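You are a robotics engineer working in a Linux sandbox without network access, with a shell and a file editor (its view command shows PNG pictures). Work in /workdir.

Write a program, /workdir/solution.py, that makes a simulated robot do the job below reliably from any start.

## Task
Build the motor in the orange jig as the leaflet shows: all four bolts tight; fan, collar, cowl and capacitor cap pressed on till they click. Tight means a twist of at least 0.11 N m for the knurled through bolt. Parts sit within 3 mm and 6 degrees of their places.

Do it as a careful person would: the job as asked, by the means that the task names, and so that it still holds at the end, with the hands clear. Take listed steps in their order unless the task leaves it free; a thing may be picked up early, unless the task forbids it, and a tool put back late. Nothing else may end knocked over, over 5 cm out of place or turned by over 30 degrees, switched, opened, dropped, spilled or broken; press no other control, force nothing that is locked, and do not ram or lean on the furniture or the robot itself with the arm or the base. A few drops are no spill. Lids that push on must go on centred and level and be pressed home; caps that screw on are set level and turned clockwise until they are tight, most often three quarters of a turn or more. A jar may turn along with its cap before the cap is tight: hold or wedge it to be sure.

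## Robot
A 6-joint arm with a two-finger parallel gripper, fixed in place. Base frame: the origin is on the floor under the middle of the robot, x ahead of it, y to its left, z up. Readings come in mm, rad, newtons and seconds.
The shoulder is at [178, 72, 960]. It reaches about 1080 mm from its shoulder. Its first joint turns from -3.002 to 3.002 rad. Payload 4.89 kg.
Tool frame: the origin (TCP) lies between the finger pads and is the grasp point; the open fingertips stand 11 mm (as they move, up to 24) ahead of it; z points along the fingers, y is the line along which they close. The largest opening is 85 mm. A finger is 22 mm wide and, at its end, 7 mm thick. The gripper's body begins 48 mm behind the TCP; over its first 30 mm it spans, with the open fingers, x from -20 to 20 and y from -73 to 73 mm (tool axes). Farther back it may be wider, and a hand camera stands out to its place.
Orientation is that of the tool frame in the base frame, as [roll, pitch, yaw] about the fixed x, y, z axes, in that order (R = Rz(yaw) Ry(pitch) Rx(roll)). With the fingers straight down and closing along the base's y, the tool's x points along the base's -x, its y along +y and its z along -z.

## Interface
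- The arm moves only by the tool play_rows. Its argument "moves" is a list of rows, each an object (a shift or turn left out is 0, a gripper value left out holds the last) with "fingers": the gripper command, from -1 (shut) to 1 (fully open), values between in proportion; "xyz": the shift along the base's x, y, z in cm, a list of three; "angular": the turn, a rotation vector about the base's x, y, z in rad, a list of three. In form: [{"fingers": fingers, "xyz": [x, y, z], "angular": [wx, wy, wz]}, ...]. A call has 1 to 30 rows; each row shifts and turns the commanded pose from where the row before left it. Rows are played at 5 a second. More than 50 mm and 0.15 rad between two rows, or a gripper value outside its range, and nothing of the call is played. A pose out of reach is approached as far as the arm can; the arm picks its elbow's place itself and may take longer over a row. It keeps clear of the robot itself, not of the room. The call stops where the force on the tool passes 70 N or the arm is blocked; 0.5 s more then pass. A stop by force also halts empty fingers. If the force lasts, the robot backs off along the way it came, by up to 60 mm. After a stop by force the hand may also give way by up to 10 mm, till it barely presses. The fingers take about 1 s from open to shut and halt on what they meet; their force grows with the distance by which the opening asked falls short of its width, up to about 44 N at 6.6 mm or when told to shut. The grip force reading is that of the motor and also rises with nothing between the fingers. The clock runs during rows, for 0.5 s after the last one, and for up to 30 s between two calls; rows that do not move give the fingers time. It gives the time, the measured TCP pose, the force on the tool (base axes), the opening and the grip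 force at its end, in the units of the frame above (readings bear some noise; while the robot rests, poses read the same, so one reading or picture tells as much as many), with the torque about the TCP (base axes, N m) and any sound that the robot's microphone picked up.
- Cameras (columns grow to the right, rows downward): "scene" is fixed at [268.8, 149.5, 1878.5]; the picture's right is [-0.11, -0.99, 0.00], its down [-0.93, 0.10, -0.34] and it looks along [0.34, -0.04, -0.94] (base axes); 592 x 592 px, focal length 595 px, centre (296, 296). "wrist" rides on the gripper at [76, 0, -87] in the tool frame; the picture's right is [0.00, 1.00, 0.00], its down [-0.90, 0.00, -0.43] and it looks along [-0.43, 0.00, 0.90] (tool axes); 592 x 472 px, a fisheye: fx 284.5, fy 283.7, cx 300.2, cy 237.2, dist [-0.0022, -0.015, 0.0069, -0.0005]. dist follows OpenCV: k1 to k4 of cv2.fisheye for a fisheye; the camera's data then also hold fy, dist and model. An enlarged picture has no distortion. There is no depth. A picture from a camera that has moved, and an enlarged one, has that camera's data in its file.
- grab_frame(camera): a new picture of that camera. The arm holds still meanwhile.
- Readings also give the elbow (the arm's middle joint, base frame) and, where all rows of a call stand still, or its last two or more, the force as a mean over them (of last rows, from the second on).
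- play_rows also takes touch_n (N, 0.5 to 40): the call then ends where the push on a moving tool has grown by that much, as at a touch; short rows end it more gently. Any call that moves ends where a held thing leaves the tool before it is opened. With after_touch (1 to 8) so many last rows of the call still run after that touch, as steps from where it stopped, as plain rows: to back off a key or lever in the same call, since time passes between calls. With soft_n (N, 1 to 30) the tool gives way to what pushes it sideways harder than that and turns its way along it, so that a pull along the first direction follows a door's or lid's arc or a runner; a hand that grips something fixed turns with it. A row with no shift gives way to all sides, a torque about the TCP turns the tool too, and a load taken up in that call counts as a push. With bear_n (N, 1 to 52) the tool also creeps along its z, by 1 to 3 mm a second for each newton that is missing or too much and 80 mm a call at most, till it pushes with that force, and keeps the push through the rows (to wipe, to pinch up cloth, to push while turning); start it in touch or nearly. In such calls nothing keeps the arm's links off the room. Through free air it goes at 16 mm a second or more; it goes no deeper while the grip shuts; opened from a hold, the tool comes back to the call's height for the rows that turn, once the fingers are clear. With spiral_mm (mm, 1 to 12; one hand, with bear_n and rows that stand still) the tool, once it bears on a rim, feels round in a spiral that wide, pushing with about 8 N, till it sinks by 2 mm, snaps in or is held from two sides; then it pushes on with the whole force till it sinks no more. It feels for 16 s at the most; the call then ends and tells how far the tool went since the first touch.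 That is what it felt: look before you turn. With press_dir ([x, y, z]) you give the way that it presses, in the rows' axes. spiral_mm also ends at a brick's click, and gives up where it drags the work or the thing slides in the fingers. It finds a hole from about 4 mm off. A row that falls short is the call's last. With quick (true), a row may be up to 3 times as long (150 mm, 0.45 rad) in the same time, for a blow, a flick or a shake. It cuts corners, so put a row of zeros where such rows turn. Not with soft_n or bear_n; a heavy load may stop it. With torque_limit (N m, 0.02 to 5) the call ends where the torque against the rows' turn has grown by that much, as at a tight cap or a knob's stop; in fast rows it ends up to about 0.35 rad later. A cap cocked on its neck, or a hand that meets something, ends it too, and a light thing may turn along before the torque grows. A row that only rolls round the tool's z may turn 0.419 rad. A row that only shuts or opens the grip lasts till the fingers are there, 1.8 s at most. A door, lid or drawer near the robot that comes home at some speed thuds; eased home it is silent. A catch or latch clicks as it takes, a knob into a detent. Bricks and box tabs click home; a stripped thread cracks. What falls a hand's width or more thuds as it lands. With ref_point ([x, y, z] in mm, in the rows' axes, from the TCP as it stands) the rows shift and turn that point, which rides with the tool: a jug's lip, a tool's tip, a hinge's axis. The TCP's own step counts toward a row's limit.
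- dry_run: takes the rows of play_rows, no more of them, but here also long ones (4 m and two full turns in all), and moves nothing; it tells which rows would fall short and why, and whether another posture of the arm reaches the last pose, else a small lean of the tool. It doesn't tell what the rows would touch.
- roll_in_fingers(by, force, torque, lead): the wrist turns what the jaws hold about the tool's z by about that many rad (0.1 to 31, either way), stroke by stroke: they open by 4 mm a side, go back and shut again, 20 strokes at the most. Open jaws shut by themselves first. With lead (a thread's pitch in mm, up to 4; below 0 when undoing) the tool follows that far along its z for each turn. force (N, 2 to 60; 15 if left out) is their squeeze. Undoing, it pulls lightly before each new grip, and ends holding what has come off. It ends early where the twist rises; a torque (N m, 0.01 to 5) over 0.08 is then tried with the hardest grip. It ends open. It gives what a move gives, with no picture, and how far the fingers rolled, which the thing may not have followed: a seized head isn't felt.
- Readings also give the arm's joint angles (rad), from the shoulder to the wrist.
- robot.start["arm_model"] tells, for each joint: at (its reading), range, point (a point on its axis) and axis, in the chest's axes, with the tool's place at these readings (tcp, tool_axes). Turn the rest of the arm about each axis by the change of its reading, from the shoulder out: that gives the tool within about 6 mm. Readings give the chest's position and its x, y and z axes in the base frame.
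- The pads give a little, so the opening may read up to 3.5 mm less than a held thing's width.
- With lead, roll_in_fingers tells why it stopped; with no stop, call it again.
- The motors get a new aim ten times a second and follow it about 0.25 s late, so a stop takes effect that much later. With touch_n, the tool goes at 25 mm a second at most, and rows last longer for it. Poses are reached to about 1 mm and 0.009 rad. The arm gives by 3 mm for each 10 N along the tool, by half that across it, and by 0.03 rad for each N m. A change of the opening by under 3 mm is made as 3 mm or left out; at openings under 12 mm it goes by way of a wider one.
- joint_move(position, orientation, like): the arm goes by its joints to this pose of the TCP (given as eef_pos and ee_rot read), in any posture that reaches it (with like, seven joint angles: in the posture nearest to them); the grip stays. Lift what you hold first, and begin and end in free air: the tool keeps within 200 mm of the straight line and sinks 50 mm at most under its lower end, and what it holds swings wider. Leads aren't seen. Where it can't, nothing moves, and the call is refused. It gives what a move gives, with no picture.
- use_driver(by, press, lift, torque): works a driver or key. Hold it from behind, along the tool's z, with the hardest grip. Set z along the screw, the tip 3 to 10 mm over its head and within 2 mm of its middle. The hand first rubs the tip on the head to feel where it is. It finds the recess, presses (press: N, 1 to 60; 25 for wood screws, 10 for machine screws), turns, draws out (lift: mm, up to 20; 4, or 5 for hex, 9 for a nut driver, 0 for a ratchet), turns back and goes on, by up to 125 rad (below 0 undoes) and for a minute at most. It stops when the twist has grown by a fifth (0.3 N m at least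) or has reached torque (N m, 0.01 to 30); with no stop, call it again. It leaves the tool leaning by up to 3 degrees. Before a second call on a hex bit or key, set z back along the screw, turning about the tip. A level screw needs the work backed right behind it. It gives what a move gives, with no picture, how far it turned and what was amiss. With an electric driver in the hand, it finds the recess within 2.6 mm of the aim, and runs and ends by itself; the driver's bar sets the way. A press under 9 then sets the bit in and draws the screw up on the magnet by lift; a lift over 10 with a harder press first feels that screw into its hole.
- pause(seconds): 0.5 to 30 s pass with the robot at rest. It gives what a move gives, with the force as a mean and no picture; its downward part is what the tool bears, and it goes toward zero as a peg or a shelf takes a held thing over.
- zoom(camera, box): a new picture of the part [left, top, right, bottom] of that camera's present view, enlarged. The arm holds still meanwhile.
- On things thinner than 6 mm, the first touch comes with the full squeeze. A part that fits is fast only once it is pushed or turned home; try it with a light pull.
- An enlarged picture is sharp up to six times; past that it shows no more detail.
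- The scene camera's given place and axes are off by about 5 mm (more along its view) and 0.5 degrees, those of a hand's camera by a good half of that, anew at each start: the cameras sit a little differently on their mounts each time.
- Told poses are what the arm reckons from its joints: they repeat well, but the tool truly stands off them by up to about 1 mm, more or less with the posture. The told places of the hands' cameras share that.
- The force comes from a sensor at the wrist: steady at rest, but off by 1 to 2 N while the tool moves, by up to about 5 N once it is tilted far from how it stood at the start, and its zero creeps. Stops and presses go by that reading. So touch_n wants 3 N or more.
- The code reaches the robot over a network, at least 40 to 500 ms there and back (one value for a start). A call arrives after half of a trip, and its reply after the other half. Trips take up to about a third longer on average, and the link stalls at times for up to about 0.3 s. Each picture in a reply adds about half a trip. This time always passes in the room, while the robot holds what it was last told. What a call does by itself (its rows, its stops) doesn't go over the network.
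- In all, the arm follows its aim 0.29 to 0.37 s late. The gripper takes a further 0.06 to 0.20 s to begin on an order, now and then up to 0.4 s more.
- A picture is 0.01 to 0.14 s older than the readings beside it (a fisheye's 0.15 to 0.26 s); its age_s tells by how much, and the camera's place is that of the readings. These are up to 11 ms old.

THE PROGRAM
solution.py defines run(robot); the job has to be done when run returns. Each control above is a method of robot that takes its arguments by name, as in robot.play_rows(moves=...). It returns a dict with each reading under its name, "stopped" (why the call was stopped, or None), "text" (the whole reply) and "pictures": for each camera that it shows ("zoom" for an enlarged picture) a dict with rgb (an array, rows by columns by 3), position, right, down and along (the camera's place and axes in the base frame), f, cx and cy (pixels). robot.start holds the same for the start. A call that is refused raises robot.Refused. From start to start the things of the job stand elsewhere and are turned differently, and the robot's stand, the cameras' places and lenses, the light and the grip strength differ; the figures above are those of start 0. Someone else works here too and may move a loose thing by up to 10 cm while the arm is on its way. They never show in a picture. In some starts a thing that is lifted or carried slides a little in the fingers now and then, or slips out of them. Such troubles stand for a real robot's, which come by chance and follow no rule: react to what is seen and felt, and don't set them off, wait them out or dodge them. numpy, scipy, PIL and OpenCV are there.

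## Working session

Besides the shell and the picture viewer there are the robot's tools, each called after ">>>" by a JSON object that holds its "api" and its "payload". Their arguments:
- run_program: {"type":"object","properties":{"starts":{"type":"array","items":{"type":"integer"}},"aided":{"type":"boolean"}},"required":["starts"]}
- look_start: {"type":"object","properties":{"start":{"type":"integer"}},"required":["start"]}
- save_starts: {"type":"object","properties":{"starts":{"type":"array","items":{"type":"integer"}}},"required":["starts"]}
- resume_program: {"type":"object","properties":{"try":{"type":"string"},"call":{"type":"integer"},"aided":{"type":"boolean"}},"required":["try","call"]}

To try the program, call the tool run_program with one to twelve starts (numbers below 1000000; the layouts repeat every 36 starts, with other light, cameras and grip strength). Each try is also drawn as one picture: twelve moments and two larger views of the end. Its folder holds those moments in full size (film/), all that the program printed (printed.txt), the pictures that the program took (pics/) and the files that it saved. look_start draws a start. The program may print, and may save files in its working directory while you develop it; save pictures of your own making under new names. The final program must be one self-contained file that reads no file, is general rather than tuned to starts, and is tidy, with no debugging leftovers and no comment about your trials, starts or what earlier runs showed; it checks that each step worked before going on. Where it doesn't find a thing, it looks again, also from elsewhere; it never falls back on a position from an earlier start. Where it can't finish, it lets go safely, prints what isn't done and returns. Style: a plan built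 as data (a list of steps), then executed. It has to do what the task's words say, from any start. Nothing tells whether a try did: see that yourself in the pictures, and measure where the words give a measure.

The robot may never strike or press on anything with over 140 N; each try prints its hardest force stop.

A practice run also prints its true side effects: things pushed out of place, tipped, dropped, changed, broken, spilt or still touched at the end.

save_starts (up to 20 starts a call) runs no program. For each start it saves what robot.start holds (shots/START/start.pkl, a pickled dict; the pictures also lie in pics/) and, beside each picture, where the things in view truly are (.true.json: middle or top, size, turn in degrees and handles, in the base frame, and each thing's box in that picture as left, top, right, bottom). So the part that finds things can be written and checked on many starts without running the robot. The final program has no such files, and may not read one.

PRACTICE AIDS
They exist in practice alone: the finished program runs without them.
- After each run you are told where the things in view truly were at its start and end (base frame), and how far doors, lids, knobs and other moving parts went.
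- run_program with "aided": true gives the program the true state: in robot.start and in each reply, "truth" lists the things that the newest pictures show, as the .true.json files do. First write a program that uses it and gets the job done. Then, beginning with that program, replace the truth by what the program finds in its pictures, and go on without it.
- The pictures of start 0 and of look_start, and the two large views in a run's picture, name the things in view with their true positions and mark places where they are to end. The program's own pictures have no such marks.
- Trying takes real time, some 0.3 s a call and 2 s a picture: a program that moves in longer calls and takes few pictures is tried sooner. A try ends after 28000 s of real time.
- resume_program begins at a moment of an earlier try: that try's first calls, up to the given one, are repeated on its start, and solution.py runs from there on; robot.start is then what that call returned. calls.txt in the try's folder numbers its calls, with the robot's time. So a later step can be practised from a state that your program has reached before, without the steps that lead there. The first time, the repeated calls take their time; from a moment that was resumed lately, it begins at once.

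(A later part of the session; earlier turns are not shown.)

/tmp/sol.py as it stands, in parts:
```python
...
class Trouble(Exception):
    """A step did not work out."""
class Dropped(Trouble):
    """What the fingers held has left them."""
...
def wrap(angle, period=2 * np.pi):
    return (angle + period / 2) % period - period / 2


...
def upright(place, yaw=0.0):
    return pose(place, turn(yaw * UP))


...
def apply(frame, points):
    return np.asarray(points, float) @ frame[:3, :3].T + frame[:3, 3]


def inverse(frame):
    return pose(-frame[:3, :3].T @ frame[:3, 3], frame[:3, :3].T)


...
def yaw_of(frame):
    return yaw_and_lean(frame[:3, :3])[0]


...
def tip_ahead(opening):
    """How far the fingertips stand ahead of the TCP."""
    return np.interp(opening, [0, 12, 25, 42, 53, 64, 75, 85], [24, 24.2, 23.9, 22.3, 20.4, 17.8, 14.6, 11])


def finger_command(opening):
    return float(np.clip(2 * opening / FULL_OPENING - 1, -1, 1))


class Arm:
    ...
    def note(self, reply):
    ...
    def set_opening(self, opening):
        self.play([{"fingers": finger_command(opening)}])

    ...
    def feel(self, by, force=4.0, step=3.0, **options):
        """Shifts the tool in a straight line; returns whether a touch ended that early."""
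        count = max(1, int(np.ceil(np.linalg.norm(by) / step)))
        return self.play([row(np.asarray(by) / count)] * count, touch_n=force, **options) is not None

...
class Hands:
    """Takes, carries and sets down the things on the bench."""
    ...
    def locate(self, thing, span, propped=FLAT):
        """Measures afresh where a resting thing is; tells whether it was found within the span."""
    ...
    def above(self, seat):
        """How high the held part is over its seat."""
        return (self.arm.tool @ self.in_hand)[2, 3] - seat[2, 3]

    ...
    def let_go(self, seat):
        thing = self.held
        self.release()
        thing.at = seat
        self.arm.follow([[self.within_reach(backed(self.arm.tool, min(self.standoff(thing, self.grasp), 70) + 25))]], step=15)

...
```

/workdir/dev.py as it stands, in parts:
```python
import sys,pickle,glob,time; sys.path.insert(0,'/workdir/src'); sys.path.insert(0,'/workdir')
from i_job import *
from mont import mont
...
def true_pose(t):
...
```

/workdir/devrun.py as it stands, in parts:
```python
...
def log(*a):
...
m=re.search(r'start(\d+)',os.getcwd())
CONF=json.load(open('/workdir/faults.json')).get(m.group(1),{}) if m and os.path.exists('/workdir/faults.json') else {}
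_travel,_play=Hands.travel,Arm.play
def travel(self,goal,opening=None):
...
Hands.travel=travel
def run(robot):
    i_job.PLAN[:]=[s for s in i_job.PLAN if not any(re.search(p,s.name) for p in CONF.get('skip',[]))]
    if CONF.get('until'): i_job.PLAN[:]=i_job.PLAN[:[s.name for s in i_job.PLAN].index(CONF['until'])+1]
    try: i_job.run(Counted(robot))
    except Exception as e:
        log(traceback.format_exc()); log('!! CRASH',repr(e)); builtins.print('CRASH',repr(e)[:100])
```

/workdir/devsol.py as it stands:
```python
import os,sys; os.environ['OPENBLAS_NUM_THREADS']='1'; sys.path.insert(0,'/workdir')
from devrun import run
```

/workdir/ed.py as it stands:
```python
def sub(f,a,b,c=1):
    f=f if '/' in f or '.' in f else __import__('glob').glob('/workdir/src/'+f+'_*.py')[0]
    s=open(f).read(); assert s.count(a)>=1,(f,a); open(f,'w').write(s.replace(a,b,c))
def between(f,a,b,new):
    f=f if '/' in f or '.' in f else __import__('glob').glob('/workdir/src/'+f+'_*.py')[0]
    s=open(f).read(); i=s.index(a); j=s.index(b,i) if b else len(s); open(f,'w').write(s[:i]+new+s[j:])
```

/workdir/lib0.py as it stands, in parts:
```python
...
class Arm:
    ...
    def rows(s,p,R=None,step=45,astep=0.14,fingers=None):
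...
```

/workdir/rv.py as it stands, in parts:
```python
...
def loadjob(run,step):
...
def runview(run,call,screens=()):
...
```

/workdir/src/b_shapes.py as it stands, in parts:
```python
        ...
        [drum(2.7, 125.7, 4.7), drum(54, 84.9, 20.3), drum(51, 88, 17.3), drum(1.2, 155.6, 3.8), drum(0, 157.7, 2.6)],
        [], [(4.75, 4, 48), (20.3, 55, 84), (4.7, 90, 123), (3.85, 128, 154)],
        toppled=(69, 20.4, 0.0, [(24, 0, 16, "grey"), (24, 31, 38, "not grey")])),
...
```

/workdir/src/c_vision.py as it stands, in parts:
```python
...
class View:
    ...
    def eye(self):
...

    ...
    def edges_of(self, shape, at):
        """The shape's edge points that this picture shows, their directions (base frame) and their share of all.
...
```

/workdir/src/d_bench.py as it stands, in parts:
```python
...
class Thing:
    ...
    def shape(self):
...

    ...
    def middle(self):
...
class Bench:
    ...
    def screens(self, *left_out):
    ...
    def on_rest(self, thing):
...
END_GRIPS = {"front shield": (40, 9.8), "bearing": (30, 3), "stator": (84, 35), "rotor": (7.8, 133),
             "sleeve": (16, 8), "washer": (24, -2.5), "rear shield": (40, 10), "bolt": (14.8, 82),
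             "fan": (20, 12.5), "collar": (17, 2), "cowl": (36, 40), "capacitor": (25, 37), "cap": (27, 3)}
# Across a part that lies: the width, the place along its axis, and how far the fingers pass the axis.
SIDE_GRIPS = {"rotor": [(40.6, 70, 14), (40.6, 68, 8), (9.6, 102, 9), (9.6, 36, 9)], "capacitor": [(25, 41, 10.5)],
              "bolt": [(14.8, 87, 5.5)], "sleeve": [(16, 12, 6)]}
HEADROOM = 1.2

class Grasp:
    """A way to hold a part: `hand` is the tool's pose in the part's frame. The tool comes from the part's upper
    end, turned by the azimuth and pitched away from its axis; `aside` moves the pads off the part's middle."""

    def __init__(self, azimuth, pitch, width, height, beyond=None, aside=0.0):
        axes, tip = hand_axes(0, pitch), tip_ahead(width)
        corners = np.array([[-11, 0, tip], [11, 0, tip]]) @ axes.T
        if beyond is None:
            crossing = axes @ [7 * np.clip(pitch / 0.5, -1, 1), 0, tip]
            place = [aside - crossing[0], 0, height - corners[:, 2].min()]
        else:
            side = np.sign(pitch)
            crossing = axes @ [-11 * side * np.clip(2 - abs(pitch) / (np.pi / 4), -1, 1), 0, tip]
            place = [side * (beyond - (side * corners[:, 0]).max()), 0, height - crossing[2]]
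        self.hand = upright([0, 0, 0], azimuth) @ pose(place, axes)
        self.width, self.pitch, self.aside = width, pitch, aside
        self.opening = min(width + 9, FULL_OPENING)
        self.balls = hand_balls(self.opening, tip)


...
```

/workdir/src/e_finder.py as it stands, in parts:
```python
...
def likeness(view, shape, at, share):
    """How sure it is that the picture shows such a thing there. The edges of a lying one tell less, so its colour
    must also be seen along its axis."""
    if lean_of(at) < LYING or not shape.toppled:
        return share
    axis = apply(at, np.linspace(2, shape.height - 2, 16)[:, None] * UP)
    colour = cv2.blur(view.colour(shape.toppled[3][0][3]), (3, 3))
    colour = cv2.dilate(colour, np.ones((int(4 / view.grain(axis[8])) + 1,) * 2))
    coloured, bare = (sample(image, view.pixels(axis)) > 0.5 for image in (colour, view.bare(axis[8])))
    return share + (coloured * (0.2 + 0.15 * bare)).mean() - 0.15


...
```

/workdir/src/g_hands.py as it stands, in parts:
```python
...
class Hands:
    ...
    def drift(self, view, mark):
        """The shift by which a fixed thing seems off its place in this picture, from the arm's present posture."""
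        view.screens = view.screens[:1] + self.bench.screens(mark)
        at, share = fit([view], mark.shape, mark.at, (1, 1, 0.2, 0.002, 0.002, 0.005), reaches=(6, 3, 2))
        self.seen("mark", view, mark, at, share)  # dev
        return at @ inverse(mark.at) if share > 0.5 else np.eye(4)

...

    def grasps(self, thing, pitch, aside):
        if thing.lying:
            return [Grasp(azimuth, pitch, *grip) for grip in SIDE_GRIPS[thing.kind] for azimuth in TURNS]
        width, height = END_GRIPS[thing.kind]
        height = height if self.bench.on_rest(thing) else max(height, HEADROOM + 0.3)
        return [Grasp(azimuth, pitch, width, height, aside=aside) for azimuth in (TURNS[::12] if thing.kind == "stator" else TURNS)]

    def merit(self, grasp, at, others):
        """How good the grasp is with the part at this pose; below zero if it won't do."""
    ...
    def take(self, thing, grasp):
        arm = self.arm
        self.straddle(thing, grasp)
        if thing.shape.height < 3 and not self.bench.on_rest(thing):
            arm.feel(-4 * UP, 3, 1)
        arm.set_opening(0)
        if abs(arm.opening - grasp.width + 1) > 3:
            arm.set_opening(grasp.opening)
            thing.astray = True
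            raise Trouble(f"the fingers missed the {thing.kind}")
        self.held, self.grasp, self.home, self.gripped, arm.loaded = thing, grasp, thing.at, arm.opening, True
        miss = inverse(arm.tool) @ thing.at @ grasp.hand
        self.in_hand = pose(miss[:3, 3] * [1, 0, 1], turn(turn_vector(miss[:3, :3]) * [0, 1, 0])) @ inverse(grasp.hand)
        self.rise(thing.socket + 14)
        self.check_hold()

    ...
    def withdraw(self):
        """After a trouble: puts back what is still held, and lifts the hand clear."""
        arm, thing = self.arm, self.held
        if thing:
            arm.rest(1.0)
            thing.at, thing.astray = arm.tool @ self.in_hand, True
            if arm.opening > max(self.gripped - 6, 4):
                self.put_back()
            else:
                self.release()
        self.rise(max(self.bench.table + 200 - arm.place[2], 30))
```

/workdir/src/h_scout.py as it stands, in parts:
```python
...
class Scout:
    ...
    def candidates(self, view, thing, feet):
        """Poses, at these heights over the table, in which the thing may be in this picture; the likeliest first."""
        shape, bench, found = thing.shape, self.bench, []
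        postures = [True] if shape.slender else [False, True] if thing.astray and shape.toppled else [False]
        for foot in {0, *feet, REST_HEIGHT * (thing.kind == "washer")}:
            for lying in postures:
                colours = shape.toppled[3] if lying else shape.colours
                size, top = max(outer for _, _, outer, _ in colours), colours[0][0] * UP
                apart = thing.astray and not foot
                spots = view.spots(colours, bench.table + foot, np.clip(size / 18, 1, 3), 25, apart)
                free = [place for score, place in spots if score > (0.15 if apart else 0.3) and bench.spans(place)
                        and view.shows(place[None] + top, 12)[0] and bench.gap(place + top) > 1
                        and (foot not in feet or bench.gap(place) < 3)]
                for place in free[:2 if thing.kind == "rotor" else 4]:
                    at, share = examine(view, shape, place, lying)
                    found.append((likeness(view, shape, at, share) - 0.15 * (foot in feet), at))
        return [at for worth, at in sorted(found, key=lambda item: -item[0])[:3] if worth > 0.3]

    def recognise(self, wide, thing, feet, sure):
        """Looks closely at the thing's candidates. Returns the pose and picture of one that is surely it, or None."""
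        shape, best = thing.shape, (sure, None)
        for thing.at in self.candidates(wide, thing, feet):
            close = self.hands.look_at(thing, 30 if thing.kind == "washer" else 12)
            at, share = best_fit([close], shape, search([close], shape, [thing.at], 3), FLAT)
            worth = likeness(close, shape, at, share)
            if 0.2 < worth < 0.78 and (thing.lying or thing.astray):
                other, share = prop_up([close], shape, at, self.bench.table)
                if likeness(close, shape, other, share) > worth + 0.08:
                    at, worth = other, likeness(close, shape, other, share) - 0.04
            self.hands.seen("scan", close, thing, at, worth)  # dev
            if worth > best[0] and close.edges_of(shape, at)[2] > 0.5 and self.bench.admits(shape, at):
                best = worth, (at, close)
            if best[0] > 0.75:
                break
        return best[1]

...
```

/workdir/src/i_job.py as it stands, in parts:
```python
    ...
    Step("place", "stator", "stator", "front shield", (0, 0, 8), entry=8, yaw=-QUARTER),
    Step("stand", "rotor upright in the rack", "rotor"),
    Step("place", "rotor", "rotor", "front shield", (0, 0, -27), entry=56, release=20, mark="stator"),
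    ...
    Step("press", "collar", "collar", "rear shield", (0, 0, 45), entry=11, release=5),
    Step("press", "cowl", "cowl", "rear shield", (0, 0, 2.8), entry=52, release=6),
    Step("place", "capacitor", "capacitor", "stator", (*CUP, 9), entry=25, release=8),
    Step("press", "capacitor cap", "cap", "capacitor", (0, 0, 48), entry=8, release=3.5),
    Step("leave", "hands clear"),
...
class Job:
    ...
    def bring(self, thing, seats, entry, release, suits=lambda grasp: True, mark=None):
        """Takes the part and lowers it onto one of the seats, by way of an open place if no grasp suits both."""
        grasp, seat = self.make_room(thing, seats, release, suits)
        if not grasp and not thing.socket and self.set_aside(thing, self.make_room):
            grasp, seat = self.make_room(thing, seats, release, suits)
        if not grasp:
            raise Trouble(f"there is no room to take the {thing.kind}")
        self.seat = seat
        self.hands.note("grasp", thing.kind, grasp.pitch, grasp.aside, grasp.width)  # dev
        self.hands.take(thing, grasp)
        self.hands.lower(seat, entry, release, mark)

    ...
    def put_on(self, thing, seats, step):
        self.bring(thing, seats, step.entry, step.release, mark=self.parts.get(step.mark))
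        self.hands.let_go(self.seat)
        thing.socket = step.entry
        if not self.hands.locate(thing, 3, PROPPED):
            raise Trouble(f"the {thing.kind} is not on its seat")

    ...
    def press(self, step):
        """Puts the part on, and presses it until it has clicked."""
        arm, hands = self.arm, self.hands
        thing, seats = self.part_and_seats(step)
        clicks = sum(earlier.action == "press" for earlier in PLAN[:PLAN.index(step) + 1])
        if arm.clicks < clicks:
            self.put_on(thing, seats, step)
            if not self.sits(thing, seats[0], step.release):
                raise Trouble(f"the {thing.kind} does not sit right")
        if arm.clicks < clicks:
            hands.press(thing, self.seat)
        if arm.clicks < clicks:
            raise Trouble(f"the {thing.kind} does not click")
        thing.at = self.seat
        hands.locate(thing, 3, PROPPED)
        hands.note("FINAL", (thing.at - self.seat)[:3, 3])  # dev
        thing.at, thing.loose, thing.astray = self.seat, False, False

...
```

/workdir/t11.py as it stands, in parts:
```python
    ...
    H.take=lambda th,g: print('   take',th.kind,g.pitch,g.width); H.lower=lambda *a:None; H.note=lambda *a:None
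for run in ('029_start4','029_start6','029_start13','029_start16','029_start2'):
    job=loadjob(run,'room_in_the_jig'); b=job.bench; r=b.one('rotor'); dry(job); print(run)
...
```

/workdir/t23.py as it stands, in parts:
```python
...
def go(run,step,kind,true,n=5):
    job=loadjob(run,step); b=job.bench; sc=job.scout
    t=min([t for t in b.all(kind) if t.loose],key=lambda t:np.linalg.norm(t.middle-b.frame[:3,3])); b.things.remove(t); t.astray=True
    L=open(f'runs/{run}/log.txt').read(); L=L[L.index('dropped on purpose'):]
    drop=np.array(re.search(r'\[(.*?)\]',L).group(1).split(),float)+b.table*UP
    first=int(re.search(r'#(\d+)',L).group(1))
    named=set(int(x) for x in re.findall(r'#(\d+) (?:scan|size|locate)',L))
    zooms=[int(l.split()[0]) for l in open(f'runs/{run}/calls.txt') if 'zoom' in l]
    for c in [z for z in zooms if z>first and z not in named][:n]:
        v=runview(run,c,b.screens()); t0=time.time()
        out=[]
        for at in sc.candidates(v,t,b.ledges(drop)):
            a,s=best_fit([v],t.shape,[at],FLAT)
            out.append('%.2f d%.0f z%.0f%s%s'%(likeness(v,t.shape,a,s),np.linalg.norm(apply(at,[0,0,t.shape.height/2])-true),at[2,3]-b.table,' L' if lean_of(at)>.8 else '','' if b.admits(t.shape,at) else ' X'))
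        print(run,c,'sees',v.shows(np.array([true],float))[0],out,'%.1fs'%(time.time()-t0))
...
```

```bash
cd /workdir && python3 - <<'E'
from rv import *
ims=[cv2.resize(runview('032_start2',c).rgb[:,:,::-1],None,fx=.8,fy=.8) for c in (161,166,171)]
cv2.imwrite('/tmp/m.png',np.hstack(ims))
E
grep -n 'moved motor rotor\|moved' runs/032_start2/log.txt | grep '\*\*' | cut -c1-150; sed -n '/#70[0-9] \|#71[0-7] /p' runs/032_start2/log.txt | cut -c1-140 | head -20
```

```text
   #700 scan rotor: moved [-0.95  1.41  0.  ] [ 0.  -0.   0.2] share 0.20 at [550.8 276.5  20.4] ERR [ 106.8 -177.7  -58.7] tilt 0
      #701 1950s play_  [ 428.3  727.  1044.1] F [-0.4, -0.4, 1.3] w 85.1  
   #703 scan rotor: moved [-9.45 -3.89 -5.23] [-12.9  -2.6   4.7] share 0.37 at [489.4 528.3  15.2] ERR [ 25.8 -38.9 -47.1] tilt 0
      #704 1962s play_  [524.6 458.  891.1] F [-0.3, -0.4, 1.3] w 85.1  
      #706 1966s play_  [533.7 453.7 891.6] F [-0.9, -0.6, 1.5] w 85.1  
      #708 1972s play_  [522.2 468.4 891.8] F [0.2, -0.3, 0.9] w 85.1  
   #709 size rotor: moved [-10.13   3.77  36.26] [18.   9.3 16.1] share 0.17 at [479.2 532.1  51.4] ERR [-37.3 -86.7  21.4] tilt 90
   #709 size rotor: moved [-10.13   3.77  36.26] [18.   9.3 16.1] share 0.17 at [479.2 532.1  51.4] ERR [-37.3 -86.7  21.4] tilt 90
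   #709 size rotor: moved [-10.13   3.77  36.26] [18.   9.3 16.1] share 0.17 at [479.2 532.1  51.4] ERR [-37.3 -86.7  21.4] tilt 90
      #710 2007s play_  [ 161.7  851.8 1055.8] F [0.0, -0.7, 0.9] w 85.1  
      #712 2014s play_  [  72.2  743.9 1044.8] F [-0.6, -0.6, 1.7] w 85.1  
   #714 scan rotor: moved [-1.62  0.39  0.  ] [-0.   0.   0.8] share 0.24 at [258.  771.7  20.4] ERR [-337.4  127.2    0.3] tilt 90
   #715 scan rotor: moved [-1.26  0.25 -0.  ] [ 0.  -0.   0.3] share 0.15 at [230.  684.9  20.4] ERR [-320.4  191.4    0.3] tilt 90
      #716 2021s play_  [ 259.8  556.9 1044.1] F [-0.7, -0.4, 1.2] w 85.1  
```

View /tmp/m.png

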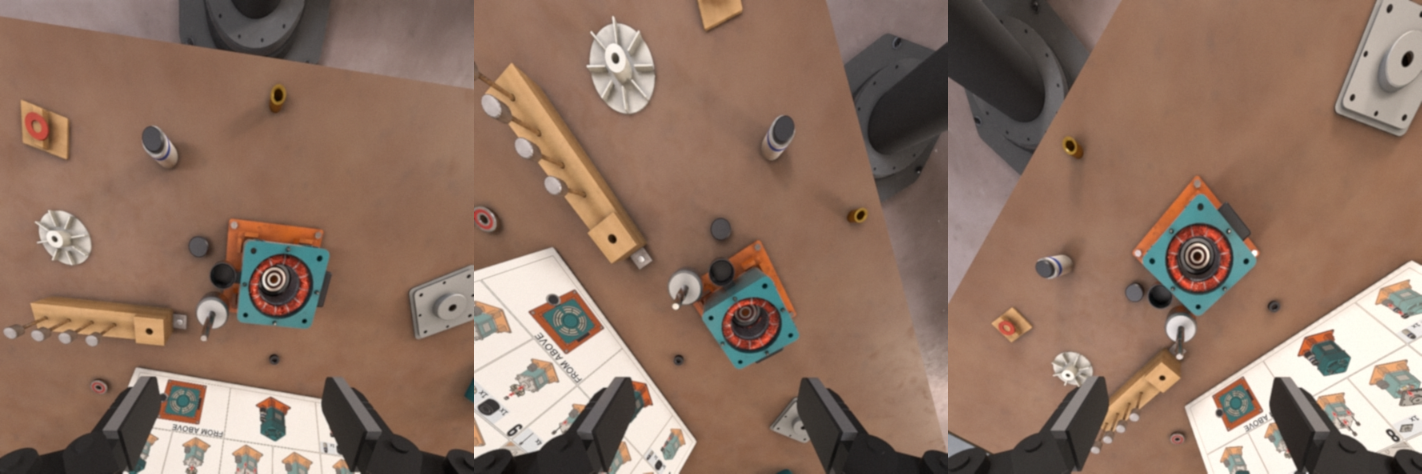

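```bash
cd /workdir && awk '/== cowl/{p=1} /== capacitor at/{p=0} p' runs/032_start18/log.txt | grep 'lowered\|!!\|locate\|hold \|FINAL\|touched\|pressed\|heard' | cut -c1-150; echo; grep -h 'FINAL' runs/032*/log.txt | tr -s ' ' | tr '\n' ';'; echo; for s in 13 17 19 2 10; do awk '/== cowl/{p=1} /== capacitor at/{p=0} p' runs/032_start$s/log.txt | grep 'lowered\|touched' | tr -s ' '| tr '\n' ';'; echo; done; grep '\*\* moved' runs/032_start19/log.txt runs/032_start6/log.txt| cut -c1-140
```

```text
   #256 locate cowl: moved [-0.66 -0.17 -0.35] [0. 0. 0.] share 0.95 at [332.1 821.9  -0.3] ERR [ 0.1 -0.1 -0.2] tilt 0
   #258 locate cowl: moved [ 0.2  -0.34 -0.05] [ 0. -0. -0.] share 0.91 at [332.3 821.6  -0.3] ERR [ 0.3 -0.5 -0.3] tilt 0
   #262 hold cowl: moved [ 0.15  0.04 -0.17] [-0.  -0.   0.1] share 0.92 at [332.6 821.5  13.7] ERR [ 0.6  0.5 -0.3] tilt 0
   #264 hold cowl: moved [ 0.06 -0.   -0.09] [-0.  0.  0.] share 0.90 at [602.4 489.2 178.3] ERR [ 0.2 -0.7  0.4] tilt 0
   lowered 4.72 [-0.06  0.63] [ 0.4  0.5 -0.2]
   #269 locate cowl: moved [-0.08  0.58  4.22] [-4.5 -0.2 -0.1] share 0.96 at [602.1 489.2 117. ] ERR [ 1.  -0.6 -0. ] tilt 5
!! cowl: the cowl does not sit right
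   #272 locate cowl: moved [ 0.06 -0.07  0.16] [-0. -0. -0.] share 0.92 at [602.1 489.1 117.2] ERR [ 1.  -0.6  0.1] tilt 5
   #274 locate cowl: moved [-0.31 -0.1   0.04] [ 0. -0. -0.] share 0.92 at [601.8 489.  117.2] ERR [ 0.7 -0.7  0.2] tilt 5
   #278 hold cowl: moved [ 0.03 -0.13 -0.12] [-0.   0.   0.1] share 0.93 at [601.7 489.1 183.8] ERR [ 0.6 -0.6 -0.3] tilt 5
   #280 hold cowl: moved [-0.   -0.   -0.07] [-0.  -0.   0.1] share 0.90 at [601.7 488.3 178.2] ERR [ 0.8 -0.6 -0.7] tilt 0
   lowered 4.62 [0.36 0.01] [-0.1  0.5  0.1]
   #285 locate cowl: moved [0.45 0.22 4.19] [-4.5 -0.1  0.1] share 0.95 at [602.6 488.8 117. ] ERR [ 0.5  0.1 -0.1] tilt 5
!! cowl: the cowl does not sit right
   #288 locate cowl: moved [-0.01  0.03  0.07] [ 0.  -0.  -0.1] share 0.91 at [602.6 488.8 117.1] ERR [0.5 0.1 0. ] tilt 5
   #290 locate cowl: moved [-0.06  0.03  0.02] [ 0.  -0.  -0.1] share 0.91 at [602.5 488.9 117.1] ERR [0.5 0.1 0. ] tilt 5
   #294 hold cowl: moved [-0.4  -0.16 -0.15] [ 0.1  0.1 -0.3] share 0.85 at [602.1 488.3 182.2] ERR [ 1.  -0.5 -0.8] tilt 4
   #296 hold cowl: moved [-0.01  0.09 -0.05] [ 0.1  0.  -0. ] share 0.89 at [602.1 488.9 179. ] ERR [ 0.2 -0.   0. ] tilt 0
   lowered 4.58 [0.36 0.47] [0.4 1.1 0.2]
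   #301 locate cowl: moved [-0.06 -1.    0.83] [ 0.  -0.1  1. ] share 0.92 at [602.1 487.6 113.6] ERR [ 0.1 -0.4 -0.3] tilt 0
   touched 1.58
   pressed 13 1.28 [-1.5 -1.  13.3]
   pressed 21 1.08 [-0.3 -0.8 20.1]
      #307 502s play_ {'bear_n': 29} [602.4 488.7 934.7] F [-4.8, -3.1, 28.8] w 11.2 {'heard': 'snap'} 
   pressed 29 0.08 [-4.8 -3.1 28.8]
   #310 locate cowl: moved [-0.22 -0.83 -0.04] [ 0.  -0.   0.8] share 0.97 at [601.9 487.8 112.8] ERR [ 0.9 -0.3 -0.2] tilt 0
   FINAL [-0.22 -0.83 -0.04]

 FINAL [-0.14 0.18 -0.26]; FINAL [-0.27 -0.1 -0.1 ]; FINAL [-0.08 -0.09 -0.26]; FINAL [0. 0. 0.]; FINAL [-0.11 1.02 -0.08]; FINAL [-0.03 1.07 -0.09]; FINAL [ 0.3 0.14 -0.1 ]; FINAL [0. 0. 0.]; FINAL [-0.31 0.33 -0.23]; FINAL [-0.54 0.43 -0.1 ]; FINAL [-0.09 0.11 -0.29]; FINAL [0. 0. 0.]; FINAL [ 0.62 -1.2 -0.18]; FINAL [ 0.55 -1.26 -0.01]; FINAL [-0.22 -0.83 -0.04]; FINAL [0. 0. 0.]; FINAL [ 0.34 -1.27 0.31]; FINAL [-0.1 -0.98 0.14]; FINAL [ 0.23 -0.72 0.12]; FINAL [0. 0. 0.]; FINAL [1.02 0.15 0.14]; FINAL [ 0.97 0.14 -0.19]; FINAL [ 0.65 -0.12 0.01]; FINAL [0. 0. 0.]; FINAL [-0.36 0.8 -0.13]; FINAL [-0.23 0.9 0.03]; FINAL [ 0.11 0.52 -0.19];
 lowered 0.81 [ 0.41 -0.1 ] [0.7 0.2 0.6]; touched 1.51;
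 lowered 0.88 [0.5 0.46] [ 3.8 -0.5 0.5]; touched 1.67;
 lowered 1.18 [0.25 0.06] [ 0.6 -0.2 0.4]; touched 1.62;
 lowered 0.91 [0.42 0.03] [0. 0.4 1.6]; touched 1.87;
 lowered 0.67 [ 0.48 -0.04] [0.3 0.5 1. ]; touched 1.71;
runs/032_start19/log.txt:   ** moved motor rotor [ 634. -282.  760.] (call 94) -> [ 588. -300.  760.] call 95
```

```bash
cd /workdir && cat > t24.py <<'E'
from rv import *
for run in ['032_start18','032_start13','032_start17','032_start19','032_start2','032_start10','029_start1','029_start5','029_start7','029_start9','029_start11','029_start16']:
    job=loadjob(run,'cowl'); b=job.bench; cowl=b.one('cowl'); mark=job.parts['rear shield']
    L=open(f'runs/{run}/log.txt').read(); L=L[L.index('== cowl'):L.index('== capacitor at') if '== capacitor at' in L else None]
    fin=re.findall(r'FINAL (.*)',L)
    for m in list(re.finditer(r'#(\d+) hold cowl: .* at \[(.*?)\](?:(?!hold cowl)(?:.|\n))*?lowered (.*?\])',L))[:2]:
        p=np.array(m.group(2).split(),float)+b.table*UP
        cowl.at=upright(p,yaw_of(mark.at))
        try: v=runview(run,int(m.group(1)),b.screens(mark))
        except Exception as e: print(run,'no pic'); continue
        at,s=fit([v],mark.shape,mark.at,(1,1,.2,.002,.002,.005),reaches=(6,3,2)); sh=v.edges_of(mark.shape,at)[2]
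        print(run,(at-mark.at)[:2,3].round(2),'yaw %.2f'%np.degrees(wrap(yaw_of(at)-yaw_of(mark.at))),'share %.2f shown %.2f'%(s,sh),'| lowered',m.group(3),'FINAL',fin)
E
python3 t24.py
```

```text
032_start18 [ 0.1  -1.05] yaw 0.12 share 0.45 shown 0.24 | lowered 4.72 [-0.06  0.63] FINAL ['[-0.22 -0.83 -0.04]']
032_start18 [-0.03 -1.11] yaw 0.11 share 0.40 shown 0.22 | lowered 4.62 [0.36 0.01] FINAL ['[-0.22 -0.83 -0.04]']
032_start13 [-0.31  0.62] yaw 0.02 share 0.17 shown 0.12 | lowered 0.81 [ 0.41 -0.1 ] FINAL ['[ 0.3   0.14 -0.1 ]']
032_start17 [0.27 0.12] yaw 0.00 share 0.20 shown 0.13 | lowered 0.88 [0.5  0.46] FINAL ['[-0.09  0.11 -0.29]']
032_start19 [ 0.36 -0.49] yaw 0.03 share 0.29 shown 0.18 | lowered 1.18 [0.25 0.06] FINAL ['[ 0.23 -0.72  0.12]']
032_start2 [-0.14  0.32] yaw -0.08 share 0.38 shown 0.29 | lowered 0.91 [0.42 0.03] FINAL ['[ 0.65 -0.12  0.01]']
032_start10 [0.44 0.09] yaw -0.05 share 0.30 shown 0.20 | lowered 0.67 [ 0.48 -0.04] FINAL ['[-0.08 -0.09 -0.26]']
029_start1 [-0.82 -0.11] yaw 0.26 share 0.24 shown 0.16 | lowered 4.5 [0.26 0.45] FINAL ['[-0.9   0.16 -0.26]']
029_start1 [-0.82  0.  ] yaw 0.26 share 0.24 shown 0.16 | lowered 3.71 [-0.08  0.03] FINAL ['[-0.9   0.16 -0.26]']
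029_start5 [0.11 0.08] yaw 0.12 share 0.19 shown 0.16 | lowered 4.15 [0.39 0.14] FINAL ['[-0.48  0.2  -0.16]']
029_start7 [0.01 0.01] yaw 0.49 share 0.07 shown 0.05 | lowered 4.29 [-0.15  0.69] FINAL ['[-0.18  0.08  0.24]']
029_start9 [0.24 0.74] yaw 0.04 share 0.29 shown 0.15 | lowered 4.54 [ 0.04 -0.46] FINAL ['[-0.07  0.65 -0.2 ]']
029_start11 [-0.05 -0.36] yaw 0.09 share 0.21 shown 0.16 | lowered 4.37 [-0.22  0.23] FINAL ['[-0.24 -0.18 -0.16]']
029_start16 [-0.7  -0.23] yaw -0.13 share 0.15 shown 0.15 | lowered 1.38 [0.28 0.  ] FINAL ['[-0.28 -0.05 -0.07]']
```

```bash
cd /workdir && python3 - <<'E'
from ed import *
sub('b','''        [], [(4.75, 4, 48),''','''        [(88, 7, 16, "grey"), (70, 27, 33, "not grey")], [(4.75, 4, 48),''')
sub('h','''        postures = [True] if shape.slender else [False, True] if thing.astray and shape.toppled else [False]
''','''        postures = [False, True] if thing.astray and shape.toppled else [shape.slender]
''')
sub('e','''    return share + (coloured * (0.2 + 0.15 * bare)).mean() - 0.15
''','''    return share + (coloured * (0.2 + 0.15 * bare)).mean() - (0.15 if shape.slender else 0.35)
''')
sub('e','''The edges of a lying one tell less, so its colour
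    must also be seen along its axis."""''','''A lying one must also show its colour along its
    axis; the slender ones are shiny, and fewer of their edges are asked for."""''')
sub('h','if best[0] > 0.75:','if best[0] > 0.8:')
between('d','SIDE_GRIPS =','HEADROOM = ','''SIDE_GRIPS = {"rotor": [(40.6, 70, 14), (40.6, 68, 8), (9.6, 102, 9), (9.6, 36, 9)], "sleeve": [(16, 12, 6)],
              "capacitor": [(25, 41, 10.5), (25, 26, 7), (25, 10, 7)],
              "bolt": [(14.8, 87, 5.5), (14.8, 87, 3.5), (4.6, 62, 3.5), (4.6, 35, 2.8)]}
''')
sub('d','''`aside` moves the pads off the part's middle."""

    def __init__(self, azimuth, pitch, width, height, beyond=None, aside=0.0):''','''`aside` moves the pads off the part's middle."""

    def __init__(self, azimuth, pitch, width, height, beyond=None, aside=0.0):''')
sub('g','''        width, height = END_GRIPS[thing.kind]
        height = height if self.bench.on_rest(thing) else max(height, HEADROOM + 0.3)
''','''        width, height = END_GRIPS[thing.kind]
        if self.needs_pinch(thing):
            return [Grasp(azimuth, pitch, width, HEADROOM + 0.3, aside=3 * np.sign(pitch) * np.cos(pitch))
                    for azimuth in TURNS if abs(pitch) > 0.4]
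''')
sub('g','''    def grasps(self, thing, pitch, aside):''','''    def needs_pinch(self, thing):
        """A thin part that lies flat can only be nipped by the pads' corners."""
        return thing.shape.height < 3 and not self.bench.on_rest(thing)

    def grasps(self, thing, pitch, aside):''')
sub('g','''        if thing.shape.height < 3 and not self.bench.on_rest(thing):
            arm.feel(-4 * UP, 3, 1)
''','''        if self.needs_pinch(thing):
            arm.feel(-4 * UP, 3, 1)
            arm.set_opening(grasp.width + 2)
            arm.set_opening(grasp.width - 2)
''')
sub('g','if arm.opening > max(self.gripped - 6, 4):','if arm.opening > max(self.gripped - 6, self.gripped / 2):')
sub('g','''        return at @ inverse(mark.at) if share > 0.5 else np.eye(4)''','''        enough = np.clip(1.2 * view.edges_of(mark.shape, at)[2], 0.15, 0.5)
        return at @ inverse(mark.at) if share > enough else np.eye(4)''')
sub('i','(0, 0, 2.8), entry=52, release=6)','(0, 0, 2.8), entry=52, release=6, mark="rear shield")')
sub('i','''        self.hands.let_go(self.seat)
        thing.socket = step.entry
        if not self.hands.locate(thing, 3, PROPPED):
''','''        felt_home = abs(self.hands.above(self.seat)) < 2.2
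        self.hands.let_go(self.seat)
        thing.socket = step.entry
        if not (felt_home and self.hands.locate(thing, 3) or self.hands.locate(thing, 3, PROPPED)):
''')
sub('i','''        hands.locate(thing, 3, PROPPED)
        hands.note("FINAL"''','''        hands.locate(thing, 3, PROPPED)  # dev
        hands.note("FINAL"''')
sub('i','''        thing.at = self.seat
        hands.locate(thing, 3, PROPPED)  # dev''','''        thing.at = self.seat  # dev
        hands.locate(thing, 3, PROPPED)  # dev''')
sub('i','''        if not grasp:
            raise Trouble(f"there is no room''','''        if not grasp:
            thing.astray = not thing.socket
            raise Trouble(f"there is no room''')
E
python3 - <<'E'
import sys; sys.path.insert(0,'/workdir/src')
from d_bench import *
for p in (.5,-.5,.75,-.75):
    g=Grasp(0,p,24,1.5,aside=3*np.sign(p)*np.cos(p)); cs=apply(g.hand,[[x,0,tip_ahead(24)] for x in(-11,11)]); print(p,cs.round(1).tolist())
E
```

```text
0.5 [[18.4, 0.0, 12.0], [-0.9, 0.0, 1.5]]
-0.5 [[0.9, 0.0, 1.5], [-18.4, 0.0, 12.0]]
0.75 [[15.4, 0.0, 16.5], [-0.7, 0.0, 1.5]]
-0.75 [[0.7, 0.0, 1.5], [-15.4, 0.0, 16.5]]
```

```bash
cd /workdir && python3 - <<'E'
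from ed import *
sub('g','aside=3 * np.sign(pitch)','aside=3.5 * np.sign(pitch)')
between('devrun.py','_travel,_play=','def run(robot):','''_travel,_play,_rise=Hands.travel,Arm.play,Hands.rise
def drop_at(self,share):
    def play(arm,rows,**o):
        Arm.play=_play; k=max(1,int(share*len(rows))); some=[dict(r) for r in rows[:k+2]]
        some[k-1]['fingers']=finger_command(min(self.gripped+14,85)); arm.loaded=False
        arm.play(some); arm.set_opening(0); arm.loaded=True
        log('   ** dropped on purpose at',(arm.tool@self.in_hand)[:3,3]-self.bench.table*UP)
        raise Dropped('a part slipped out of the fingers')
    Arm.play=play
def due(self):
    step=NOW.get('step'); todo=CONF.get('drop',{}).get(step.name,[]) if step else []
    return todo if self.held and self.held.kind==step.kind else []
def travel(self,goal,opening=None):
    if due(self) and due(self)[0]>0: drop_at(self,due(self).pop(0))
    _travel(self,goal,opening)
def rise(self,by):
    if due(self) and due(self)[0]<0: drop_at(self,-due(self).pop(0))
    _rise(self,by)
Hands.travel,Hands.rise=travel,rise
if CONF.get('drop'): i_job.TRIES=10
''')
import json
B=["tight|fan|collar|cowl|capac"]
json.dump({
"8":{"skip":B,"drop":{"bolt 1":[.5,.3],"bolt 2":[-.9,.7],"bolt 3":[.6],"bolt 4":[.4,.2]}},
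"5":{"skip":B,"drop":{"bolt 1":[.3],"bolt 2":[.55],"bolt 3":[-.6,.45],"bolt 4":[.7]}},
"4":{"skip":["bolt|fan|collar|cowl"],"drop":{"sleeve":[.5,.7,.3],"washer":[-.9,.5,.7],"capacitor":[.5,.3,.7]}},
"14":{"skip":["bolt|fan|collar|cowl"],"drop":{"sleeve":[.7,.4,.55],"washer":[.4,.6],"capacitor":[.65,.4,-.9],"capacitor cap":[.6,.4]}},
"6":{"skip":["bolt|fan|collar|cowl"],"drop":{"rotor upright in the rack":[.5,.3],"rotor":[-.9,.5],"capacitor":[.5]}},
"2":{"until":"sleeve","drop":{"rotor":[.5,.3,.65]}},
},open('faults.json','w'))
E
cp devsol.py solution.py; python3 -c "import devrun"
```

```text
(no output)
```

>>> {"api": "run_program", "payload": {"starts": [8,5,4,14,6,2], "aided": true}}

```text
start 8: the program ran to its end; ended at 1448 s after 604 calls; force stops 0; side effects: none; picture: runs/036_start8/film.png
truly, at the start (base frame, mm): front end shield middle [455.0, 592.0, 749.0], turned -18.0 degrees; ball bearing middle [726.0, 348.0, 744.0], turned -161.0 degrees; teal motor stator middle [537.0, 713.0, 777.0], turned -62.0 degrees; motor rotor middle [536.0, 381.0, 760.0], turned -178.0 degrees; brass spacer sleeve middle [684.0, 539.0, 749.0], turned 141.0 degrees; ball bearing middle [660.0, 308.0, 744.0], turned -70.0 degrees; red fibre washer middle [785.0, 226.0, 755.0], turned -56.0 degrees; rear end shield middle [307.0, 668.0, 750.0], turned 169.0 degrees; white run capacitor middle [416.0, 428.0, 767.0], turned -88.0 degrees; knurled through bolt middle [782.0, 434.0, 790.0], turned -45.0 degrees; knurled through bolt middle [805.0, 412.0, 790.0], turned -45.0 degrees; knurled through bolt middle [827.0, 389.0, 790.0], turned -45.0 degrees; knurled through bolt middle [850.0, 366.0, 790.0], turned -45.0 degrees; white cooling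 fan middle [858.0, 177.0, 751.0], turned -42.0 degrees; black fan collar middle [784.0, 356.0, 744.0], turned 47.0 degrees; teal fan cowl middle [360.0, 821.0, 769.0], turned 132.0 degrees
truly, at the end (base frame, mm): front end shield middle [566.0, 523.0, 783.0], turned -44.0 degrees; ball bearing middle [566.0, 524.0, 858.0], turned -146.0 degrees; teal motor stator middle [574.0, 516.0, 819.0], turned -45.0 degrees; motor rotor middle [566.0, 524.0, 826.0], turned 130.0 degrees; red fibre washer middle [566.0, 523.0, 864.0], turned -41.0 degrees; rear end shield middle [566.0, 523.0, 860.0], turned 136.0 degrees; white run capacitor middle [416.0, 428.0, 767.0], turned -88.0 degrees; knurled through bolt middle [612.0, 524.0, 828.0], turned 102.0 degrees; knurled through bolt middle [565.0, 570.0, 828.0], turned 43.0 degrees; knurled through bolt middle [519.0, 523.0, 828.0], turned -92.0 degrees; knurled through bolt middle [566.0, 477.0, 828.0], turned 148.0 degrees; white cooling fan middle [858.0, 177.0, 751.0], turned -42.0 degrees; black fan collar middle [784.0, 356.0, 744.0], turned 47.0 degrees; teal fan cowl middle [360.0, 821.0, 769.0], turned 132.0 degrees; black capacitor cap middle [812.0, 302.0, 747.0], turned -5.0 degrees; motor leaflet middle [748.0, 809.0, 873.0], turned -48.0 degrees
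bolt 1: a part slipped out of the fingers
bolt 1: a part slipped out of the fingers
bolt 1: the bolt is not where it was
bolt 1: the bolt is not where it was
bolt 1: the bolt is not on its seat
bolt 2: a part slipped out of the fingers
bolt 2: a part slipped out of the fingers
bolt 3: a part slipped out of the fingers
bolt 3: the bolt is not where it was
bolt 4: a part slipped out of the fingers
bolt 4: a part slipped out of the fingers
bolt 4: the bolt is not where it was
bolt 4: the bolt is not where it was
bolt 4: the bolt does not sit right
The motor is built.

start 5: the program ran to its end; ended at 1392 s after 598 calls; force stops 0; side effects: none; picture: runs/036_start5/film.png
truly, at the start (base frame, mm): front end shield middle [372.0, 898.0, 749.0], turned -150.0 degrees; ball bearing middle [782.0, 375.0, 744.0], turned 31.0 degrees; teal motor stator middle [406.0, 706.0, 777.0], turned 88.0 degrees; motor rotor middle [891.0, 337.0, 760.0], turned -26.0 degrees; brass spacer sleeve middle [565.0, 459.0, 749.0], turned 133.0 degrees; ball bearing middle [750.0, 276.0, 744.0], turned 103.0 degrees; red fibre washer middle [703.0, 231.0, 755.0], turned -41.0 degrees; rear end shield middle [426.0, 506.0, 750.0], turned 134.0 degrees; white run capacitor middle [712.0, 423.0, 767.0], turned 147.0 degrees; knurled through bolt middle [747.0, 470.0, 790.0], turned -45.0 degrees; knurled through bolt middle [769.0, 447.0, 790.0], turned -45.0 degrees; knurled through bolt middle [792.0, 424.0, 790.0], turned -45.0 degrees; knurled through bolt middle [815.0, 402.0, 790.0], turned -45.0 degrees; white cooling fan middle [625.0, 354.0, 751.0], turned 164.0 degrees; black fan collar middle [669.0, 652.0, 744.0], turned -33.0 degrees; teal fan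 cowl middle [218.0, 776.0, 769.0], turned -109.0 degrees
truly, at the end (base frame, mm): front end shield middle [530.0, 558.0, 783.0], turned -135.0 degrees; teal motor stator middle [538.0, 551.0, 819.0], turned -45.0 degrees; motor rotor middle [531.0, 558.0, 826.0], turned 145.0 degrees; rear end shield middle [531.0, 559.0, 860.0], turned 135.0 degrees; white run capacitor middle [712.0, 423.0, 767.0], turned 147.0 degrees; knurled through bolt middle [577.0, 558.0, 828.0], turned 134.0 degrees; knurled through bolt middle [530.0, 605.0, 828.0], turned -136.0 degrees; knurled through bolt middle [484.0, 558.0, 828.0], turned -148.0 degrees; knurled through bolt middle [531.0, 512.0, 828.0], turned -135.0 degrees; white cooling fan middle [625.0, 354.0, 751.0], turned 164.0 degrees; black fan collar middle [669.0, 652.0, 744.0], turned -33.0 degrees; teal fan cowl middle [218.0, 776.0, 769.0], turned -109.0 degrees; black capacitor cap middle [486.0, 433.0, 747.0], turned 122.0 degrees; washer rest middle [703.0, 231.0, 747.0], turned -41.0 degrees
front shield: a part slipped out of the fingers
sleeve: a part slipped out of the fingers
rear shield: a part slipped out of the fingers
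bolt 1: a part slipped out of the fingers
bolt 1: a part slipped out of the fingers
bolt 1: the bolt is not where it was
bolt 1: the bolt is not on its seat
bolt 2: a part slipped out of the fingers
bolt 3: a part slipped out of the fingers
bolt 3: a part slipped out of the fingers
bolt 4: a part slipped out of the fingers
bolt 4: the bolt is not where it was
bolt 4: the fingers missed the bolt
The motor is built.

start 4: the program ran to its end; ended at 782 s after 398 calls; force stops 0; side effects: none; picture: runs/036_start4/film.png
truly, at the start (base frame, mm): front end shield middle [358.0, 458.0, 749.0], turned 20.0 degrees; ball bearing middle [702.0, 530.0, 744.0], turned -140.0 degrees; teal motor stator middle [371.0, 734.0, 777.0], turned 151.0 degrees; motor rotor middle [591.0, 585.0, 760.0], turned -52.0 degrees; brass spacer sleeve middle [835.0, 381.0, 749.0], turned 102.0 degrees; ball bearing middle [476.0, 388.0, 744.0], turned 152.0 degrees; red fibre washer middle [714.0, 298.0, 755.0], turned -79.0 degrees; rear end shield middle [156.0, 676.0, 750.0], turned -73.0 degrees; white run capacitor middle [675.0, 380.0, 767.0], turned -177.0 degrees; knurled through bolt middle [711.0, 434.0, 790.0], turned -45.0 degrees; knurled through bolt middle [734.0, 412.0, 790.0], turned -45.0 degrees; knurled through bolt middle [757.0, 389.0, 790.0], turned -45.0 degrees; knurled through bolt middle [779.0, 366.0, 790.0], turned -45.0 degrees; white cooling fan middle [448.0, 614.0, 751.0], turned -127.0 degrees; black fan collar middle [570.0, 292.0, 744.0], turned -14.0 degrees; teal fan cowl middle [266.0, 861.0, 769.0], turned 131.0 degrees
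truly, at the end (base frame, mm): teal motor stator middle [503.0, 515.0, 819.0], turned -45.0 degrees; brass spacer sleeve middle [283.0, 525.0, 748.0], turned -99.0 degrees; rear end shield middle [156.0, 676.0, 750.0], turned -73.0 degrees; knurled through bolt middle [711.0, 434.0, 790.0], turned -45.0 degrees; knurled through bolt middle [734.0, 412.0, 790.0], turned -45.0 degrees; knurled through bolt middle [757.0, 389.0, 790.0], turned -45.0 degrees; knurled through bolt middle [779.0, 366.0, 790.0], turned -45.0 degrees; white cooling fan middle [448.0, 614.0, 751.0], turned -127.0 degrees; black fan collar middle [570.0, 292.0, 744.0], turned -14.0 degrees; teal fan cowl middle [266.0, 861.0, 769.0], turned 131.0 degrees; black capacitor cap middle [887.0, 313.0, 747.0], turned -19.0 degrees
sleeve: a part slipped out of the fingers
sleeve: a part slipped out of the fingers
sleeve: a part slipped out of the fingers
sleeve: there is no room to take the sleeve
sleeve: there is no room to take the sleeve
sleeve: there is no room to take the sleeve
sleeve: there is no room to take the sleeve
sleeve: there is no room to take the sleeve
sleeve: there is no room to take the sleeve
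sleeve: there is no room to take the sleeve
Not done: sleeve, rear bearing, washer, rear shield, capacitor, capacitor cap, hands clear

start 14: the program ran to its end; ended at 1736 s after 1037 calls; force stops 0; side effects: none; picture: runs/036_start14/film.png
truly, at the start (base frame, mm): front end shield middle [404.0, 578.0, 749.0], turned 85.0 degrees; ball bearing middle [435.0, 458.0, 744.0], turned -131.0 degrees; teal motor stator middle [462.0, 812.0, 777.0], turned 134.0 degrees; motor rotor middle [553.0, 451.0, 760.0], turned -139.0 degrees; brass spacer sleeve middle [840.0, 375.0, 749.0], turned -86.0 degrees; ball bearing middle [530.0, 383.0, 744.0], turned -128.0 degrees; red fibre washer middle [678.0, 364.0, 755.0], turned -19.0 degrees; rear end shield middle [205.0, 774.0, 750.0], turned -15.0 degrees; white run capacitor middle [660.0, 488.0, 767.0], turned 70.0 degrees; knurled through bolt middle [747.0, 540.0, 790.0], turned -45.0 degrees; knurled through bolt middle [769.0, 518.0, 790.0], turned -45.0 degrees; knurled through bolt middle [792.0, 495.0, 790.0], turned -45.0 degrees; knurled through bolt middle [815.0, 472.0, 790.0], turned -45.0 degrees; white cooling fan middle [762.0, 285.0, 751.0], turned 133.0 degrees; black fan collar middle [767.0, 409.0, 744.0], turned 73.0 degrees; teal fan cowl middle [333.0, 958.0, 769.0], turned -165.0 degrees
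truly, at the end (base frame, mm): front end shield middle [530.0, 630.0, 783.0], turned 45.0 degrees; teal motor stator middle [538.0, 622.0, 819.0], turned -45.0 degrees; motor rotor middle [530.0, 630.0, 826.0], turned 144.0 degrees; rear end shield middle [530.0, 630.0, 860.0], turned -45.0 degrees; white run capacitor middle [624.0, 565.0, 752.0], turned -49.0 degrees; knurled through bolt middle [747.0, 540.0, 790.0], turned -45.0 degrees; knurled through bolt middle [769.0, 518.0, 790.0], turned -45.0 degrees; knurled through bolt middle [792.0, 495.0, 790.0], turned -45.0 degrees; knurled through bolt middle [815.0, 472.0, 790.0], turned -45.0 degrees; white cooling fan middle [762.0, 285.0, 751.0], turned 133.0 degrees; black fan collar middle [767.0, 409.0, 744.0], turned 73.0 degrees; teal fan cowl middle [333.0, 958.0, 769.0], turned -165.0 degrees; black capacitor cap middle [733.0, 468.0, 747.0], turned -105.0 degrees; washer rest middle [678.0, 364.0, 747.0], turned -19.0 degrees; motor leaflet middle [737.0, 811.0, 873.0], turned -39.0 degrees
sleeve: a part slipped out of the fingers
sleeve: a part slipped out of the fingers
sleeve: a part slipped out of the fingers
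washer: a part slipped out of the fingers
washer: the fingers missed the washer
washer: a part slipped out of the fingers
washer: the fingers missed the washer
washer: there is no room to take the washer
capacitor: a part slipped out of the fingers
capacitor: a part slipped out of the fingers
capacitor: a part slipped out of the fingers
capacitor: the capacitor does not go in
capacitor: the capacitor does not go in
capacitor: the capacitor does not go in
capacitor: the capacitor does not go in
capacitor: the capacitor does not go in
capacitor: the capacitor does not go in
capacitor: the capacitor does not go in
Not done: capacitor, capacitor cap, hands clear

start 6: the program ran to its end; ended at 537 s after 332 calls; force stops 0; side effects: none; picture: runs/036_start6/film.png
truly, at the start (base frame, mm): front end shield middle [212.0, 623.0, 749.0], turned -120.0 degrees; ball bearing middle [538.0, 416.0, 744.0], turned -101.0 degrees; teal motor stator middle [460.0, 667.0, 777.0], turned -75.0 degrees; motor rotor middle [485.0, 505.0, 766.0], turned -35.0 degrees; brass spacer sleeve middle [703.0, 152.0, 749.0], turned 98.0 degrees; ball bearing middle [598.0, 473.0, 744.0], turned 0.0 degrees; red fibre washer middle [653.0, 185.0, 755.0], turned -60.0 degrees; rear end shield middle [181.0, 879.0, 750.0], turned -136.0 degrees; white run capacitor middle [678.0, 409.0, 767.0], turned 16.0 degrees; knurled through bolt middle [711.0, 434.0, 790.0], turned -45.0 degrees; knurled through bolt middle [734.0, 412.0, 790.0], turned -45.0 degrees; knurled through bolt middle [757.0, 389.0, 790.0], turned -45.0 degrees; knurled through bolt middle [779.0, 366.0, 790.0], turned -45.0 degrees; white cooling fan middle [646.0, 318.0, 751.0], turned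 29.0 degrees; black fan collar middle [583.0, 624.0, 744.0], turned 48.0 degrees; teal fan cowl middle [313.0, 746.0, 769.0], turned -21.0 degrees
truly, at the end (base frame, mm): teal motor stator middle [503.0, 515.0, 819.0], turned -45.0 degrees; motor rotor middle [495.0, 523.0, 826.0], turned 155.0 degrees; rear end shield middle [495.0, 523.0, 860.0], turned -135.0 degrees; white run capacitor middle [540.0, 479.0, 818.0], turned -106.0 degrees; knurled through bolt middle [711.0, 434.0, 790.0], turned -45.0 degrees; knurled through bolt middle [734.0, 412.0, 790.0], turned -45.0 degrees; knurled through bolt middle [757.0, 389.0, 790.0], turned -45.0 degrees; knurled through bolt middle [779.0, 366.0, 790.0], turned -45.0 degrees; white cooling fan middle [646.0, 318.0, 751.0], turned 29.0 degrees; black fan collar middle [583.0, 624.0, 744.0], turned 48.0 degrees; teal fan cowl middle [313.0, 746.0, 769.0], turned -21.0 degrees; black capacitor cap middle [540.0, 479.0, 846.0], turned 130.0 degrees; motor leaflet middle [656.0, 771.0, 873.0], turned -41.0 degrees
rotor: a part slipped out of the fingers
rotor: a part slipped out of the fingers
capacitor: a part slipped out of the fingers
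The motor is built.

start 2: the program ran to its end; ended at 3023 s after 995 calls; force stops 0; side effects: none; picture: runs/036_start2/film.png
truly, at the start (base frame, mm): front end shield middle [194.0, 552.0, 749.0], turned -23.0 degrees; ball bearing middle [531.0, 398.0, 744.0], turned -77.0 degrees; teal motor stator middle [368.0, 638.0, 777.0], turned -141.0 degrees; motor rotor middle [756.0, 184.0, 760.0], turned 180.0 degrees; brass spacer sleeve middle [309.0, 378.0, 749.0], turned 90.0 degrees; ball bearing middle [784.0, 491.0, 744.0], turned -70.0 degrees; red fibre washer middle [534.0, 228.0, 755.0], turned -58.0 degrees; rear end shield middle [241.0, 732.0, 750.0], turned 76.0 degrees; white run capacitor middle [440.0, 333.0, 767.0], turned 81.0 degrees; knurled through bolt middle [640.0, 434.0, 790.0], turned -45.0 degrees; knurled through bolt middle [663.0, 412.0, 790.0], turned -45.0 degrees; knurled through bolt middle [686.0, 389.0, 790.0], turned -45.0 degrees; knurled through bolt middle [708.0, 367.0, 790.0], turned -45.0 degrees; white cooling fan middle [617.0, 309.0, 751.0], turned 14.0 degrees; black fan collar middle [501.0, 646.0, 744.0], turned -86.0 degrees; teal fan cowl middle [207.0, 937.0, 769.0], turned 51.0 degrees
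truly, at the end (base frame, mm): front end shield middle [424.0, 523.0, 783.0], turned -45.0 degrees; teal motor stator middle [432.0, 515.0, 819.0], turned -44.0 degrees; motor rotor middle [414.0, 525.0, 855.0], turned 69.0 degrees; brass spacer sleeve middle [309.0, 378.0, 749.0], turned 90.0 degrees; ball bearing middle [784.0, 491.0, 744.0], turned -70.0 degrees; red fibre washer middle [534.0, 228.0, 755.0], turned -58.0 degrees; rear end shield middle [241.0, 732.0, 750.0], turned 76.0 degrees; white run capacitor middle [440.0, 333.0, 767.0], turned 81.0 degrees; knurled through bolt middle [640.0, 434.0, 790.0], turned -45.0 degrees; knurled through bolt middle [663.0, 412.0, 790.0], turned -45.0 degrees; knurled through bolt middle [686.0, 389.0, 790.0], turned -45.0 degrees; knurled through bolt middle [708.0, 367.0, 790.0], turned -45.0 degrees; white cooling fan middle [617.0, 309.0, 751.0], turned 14.0 degrees; black fan collar middle [501.0, 646.0, 744.0], turned -86.0 degrees; teal fan cowl middle [207.0, 937.0, 769.0], turned 51.0 degrees; black capacitor cap middle [479.0, 433.0, 747.0], turned 124.0 degrees
rotor: a part slipped out of the fingers
rotor: a part slipped out of the fingers
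rotor: a part slipped out of the fingers
rotor: not to be seen: rotor
rotor: not to be seen: rotor
rotor: not to be seen: rotor
rotor: not to be seen: rotor
rotor: not to be seen: rotor
rotor: not to be seen: rotor
rotor: not to be seen: rotor
Not done: rotor, sleeve
```

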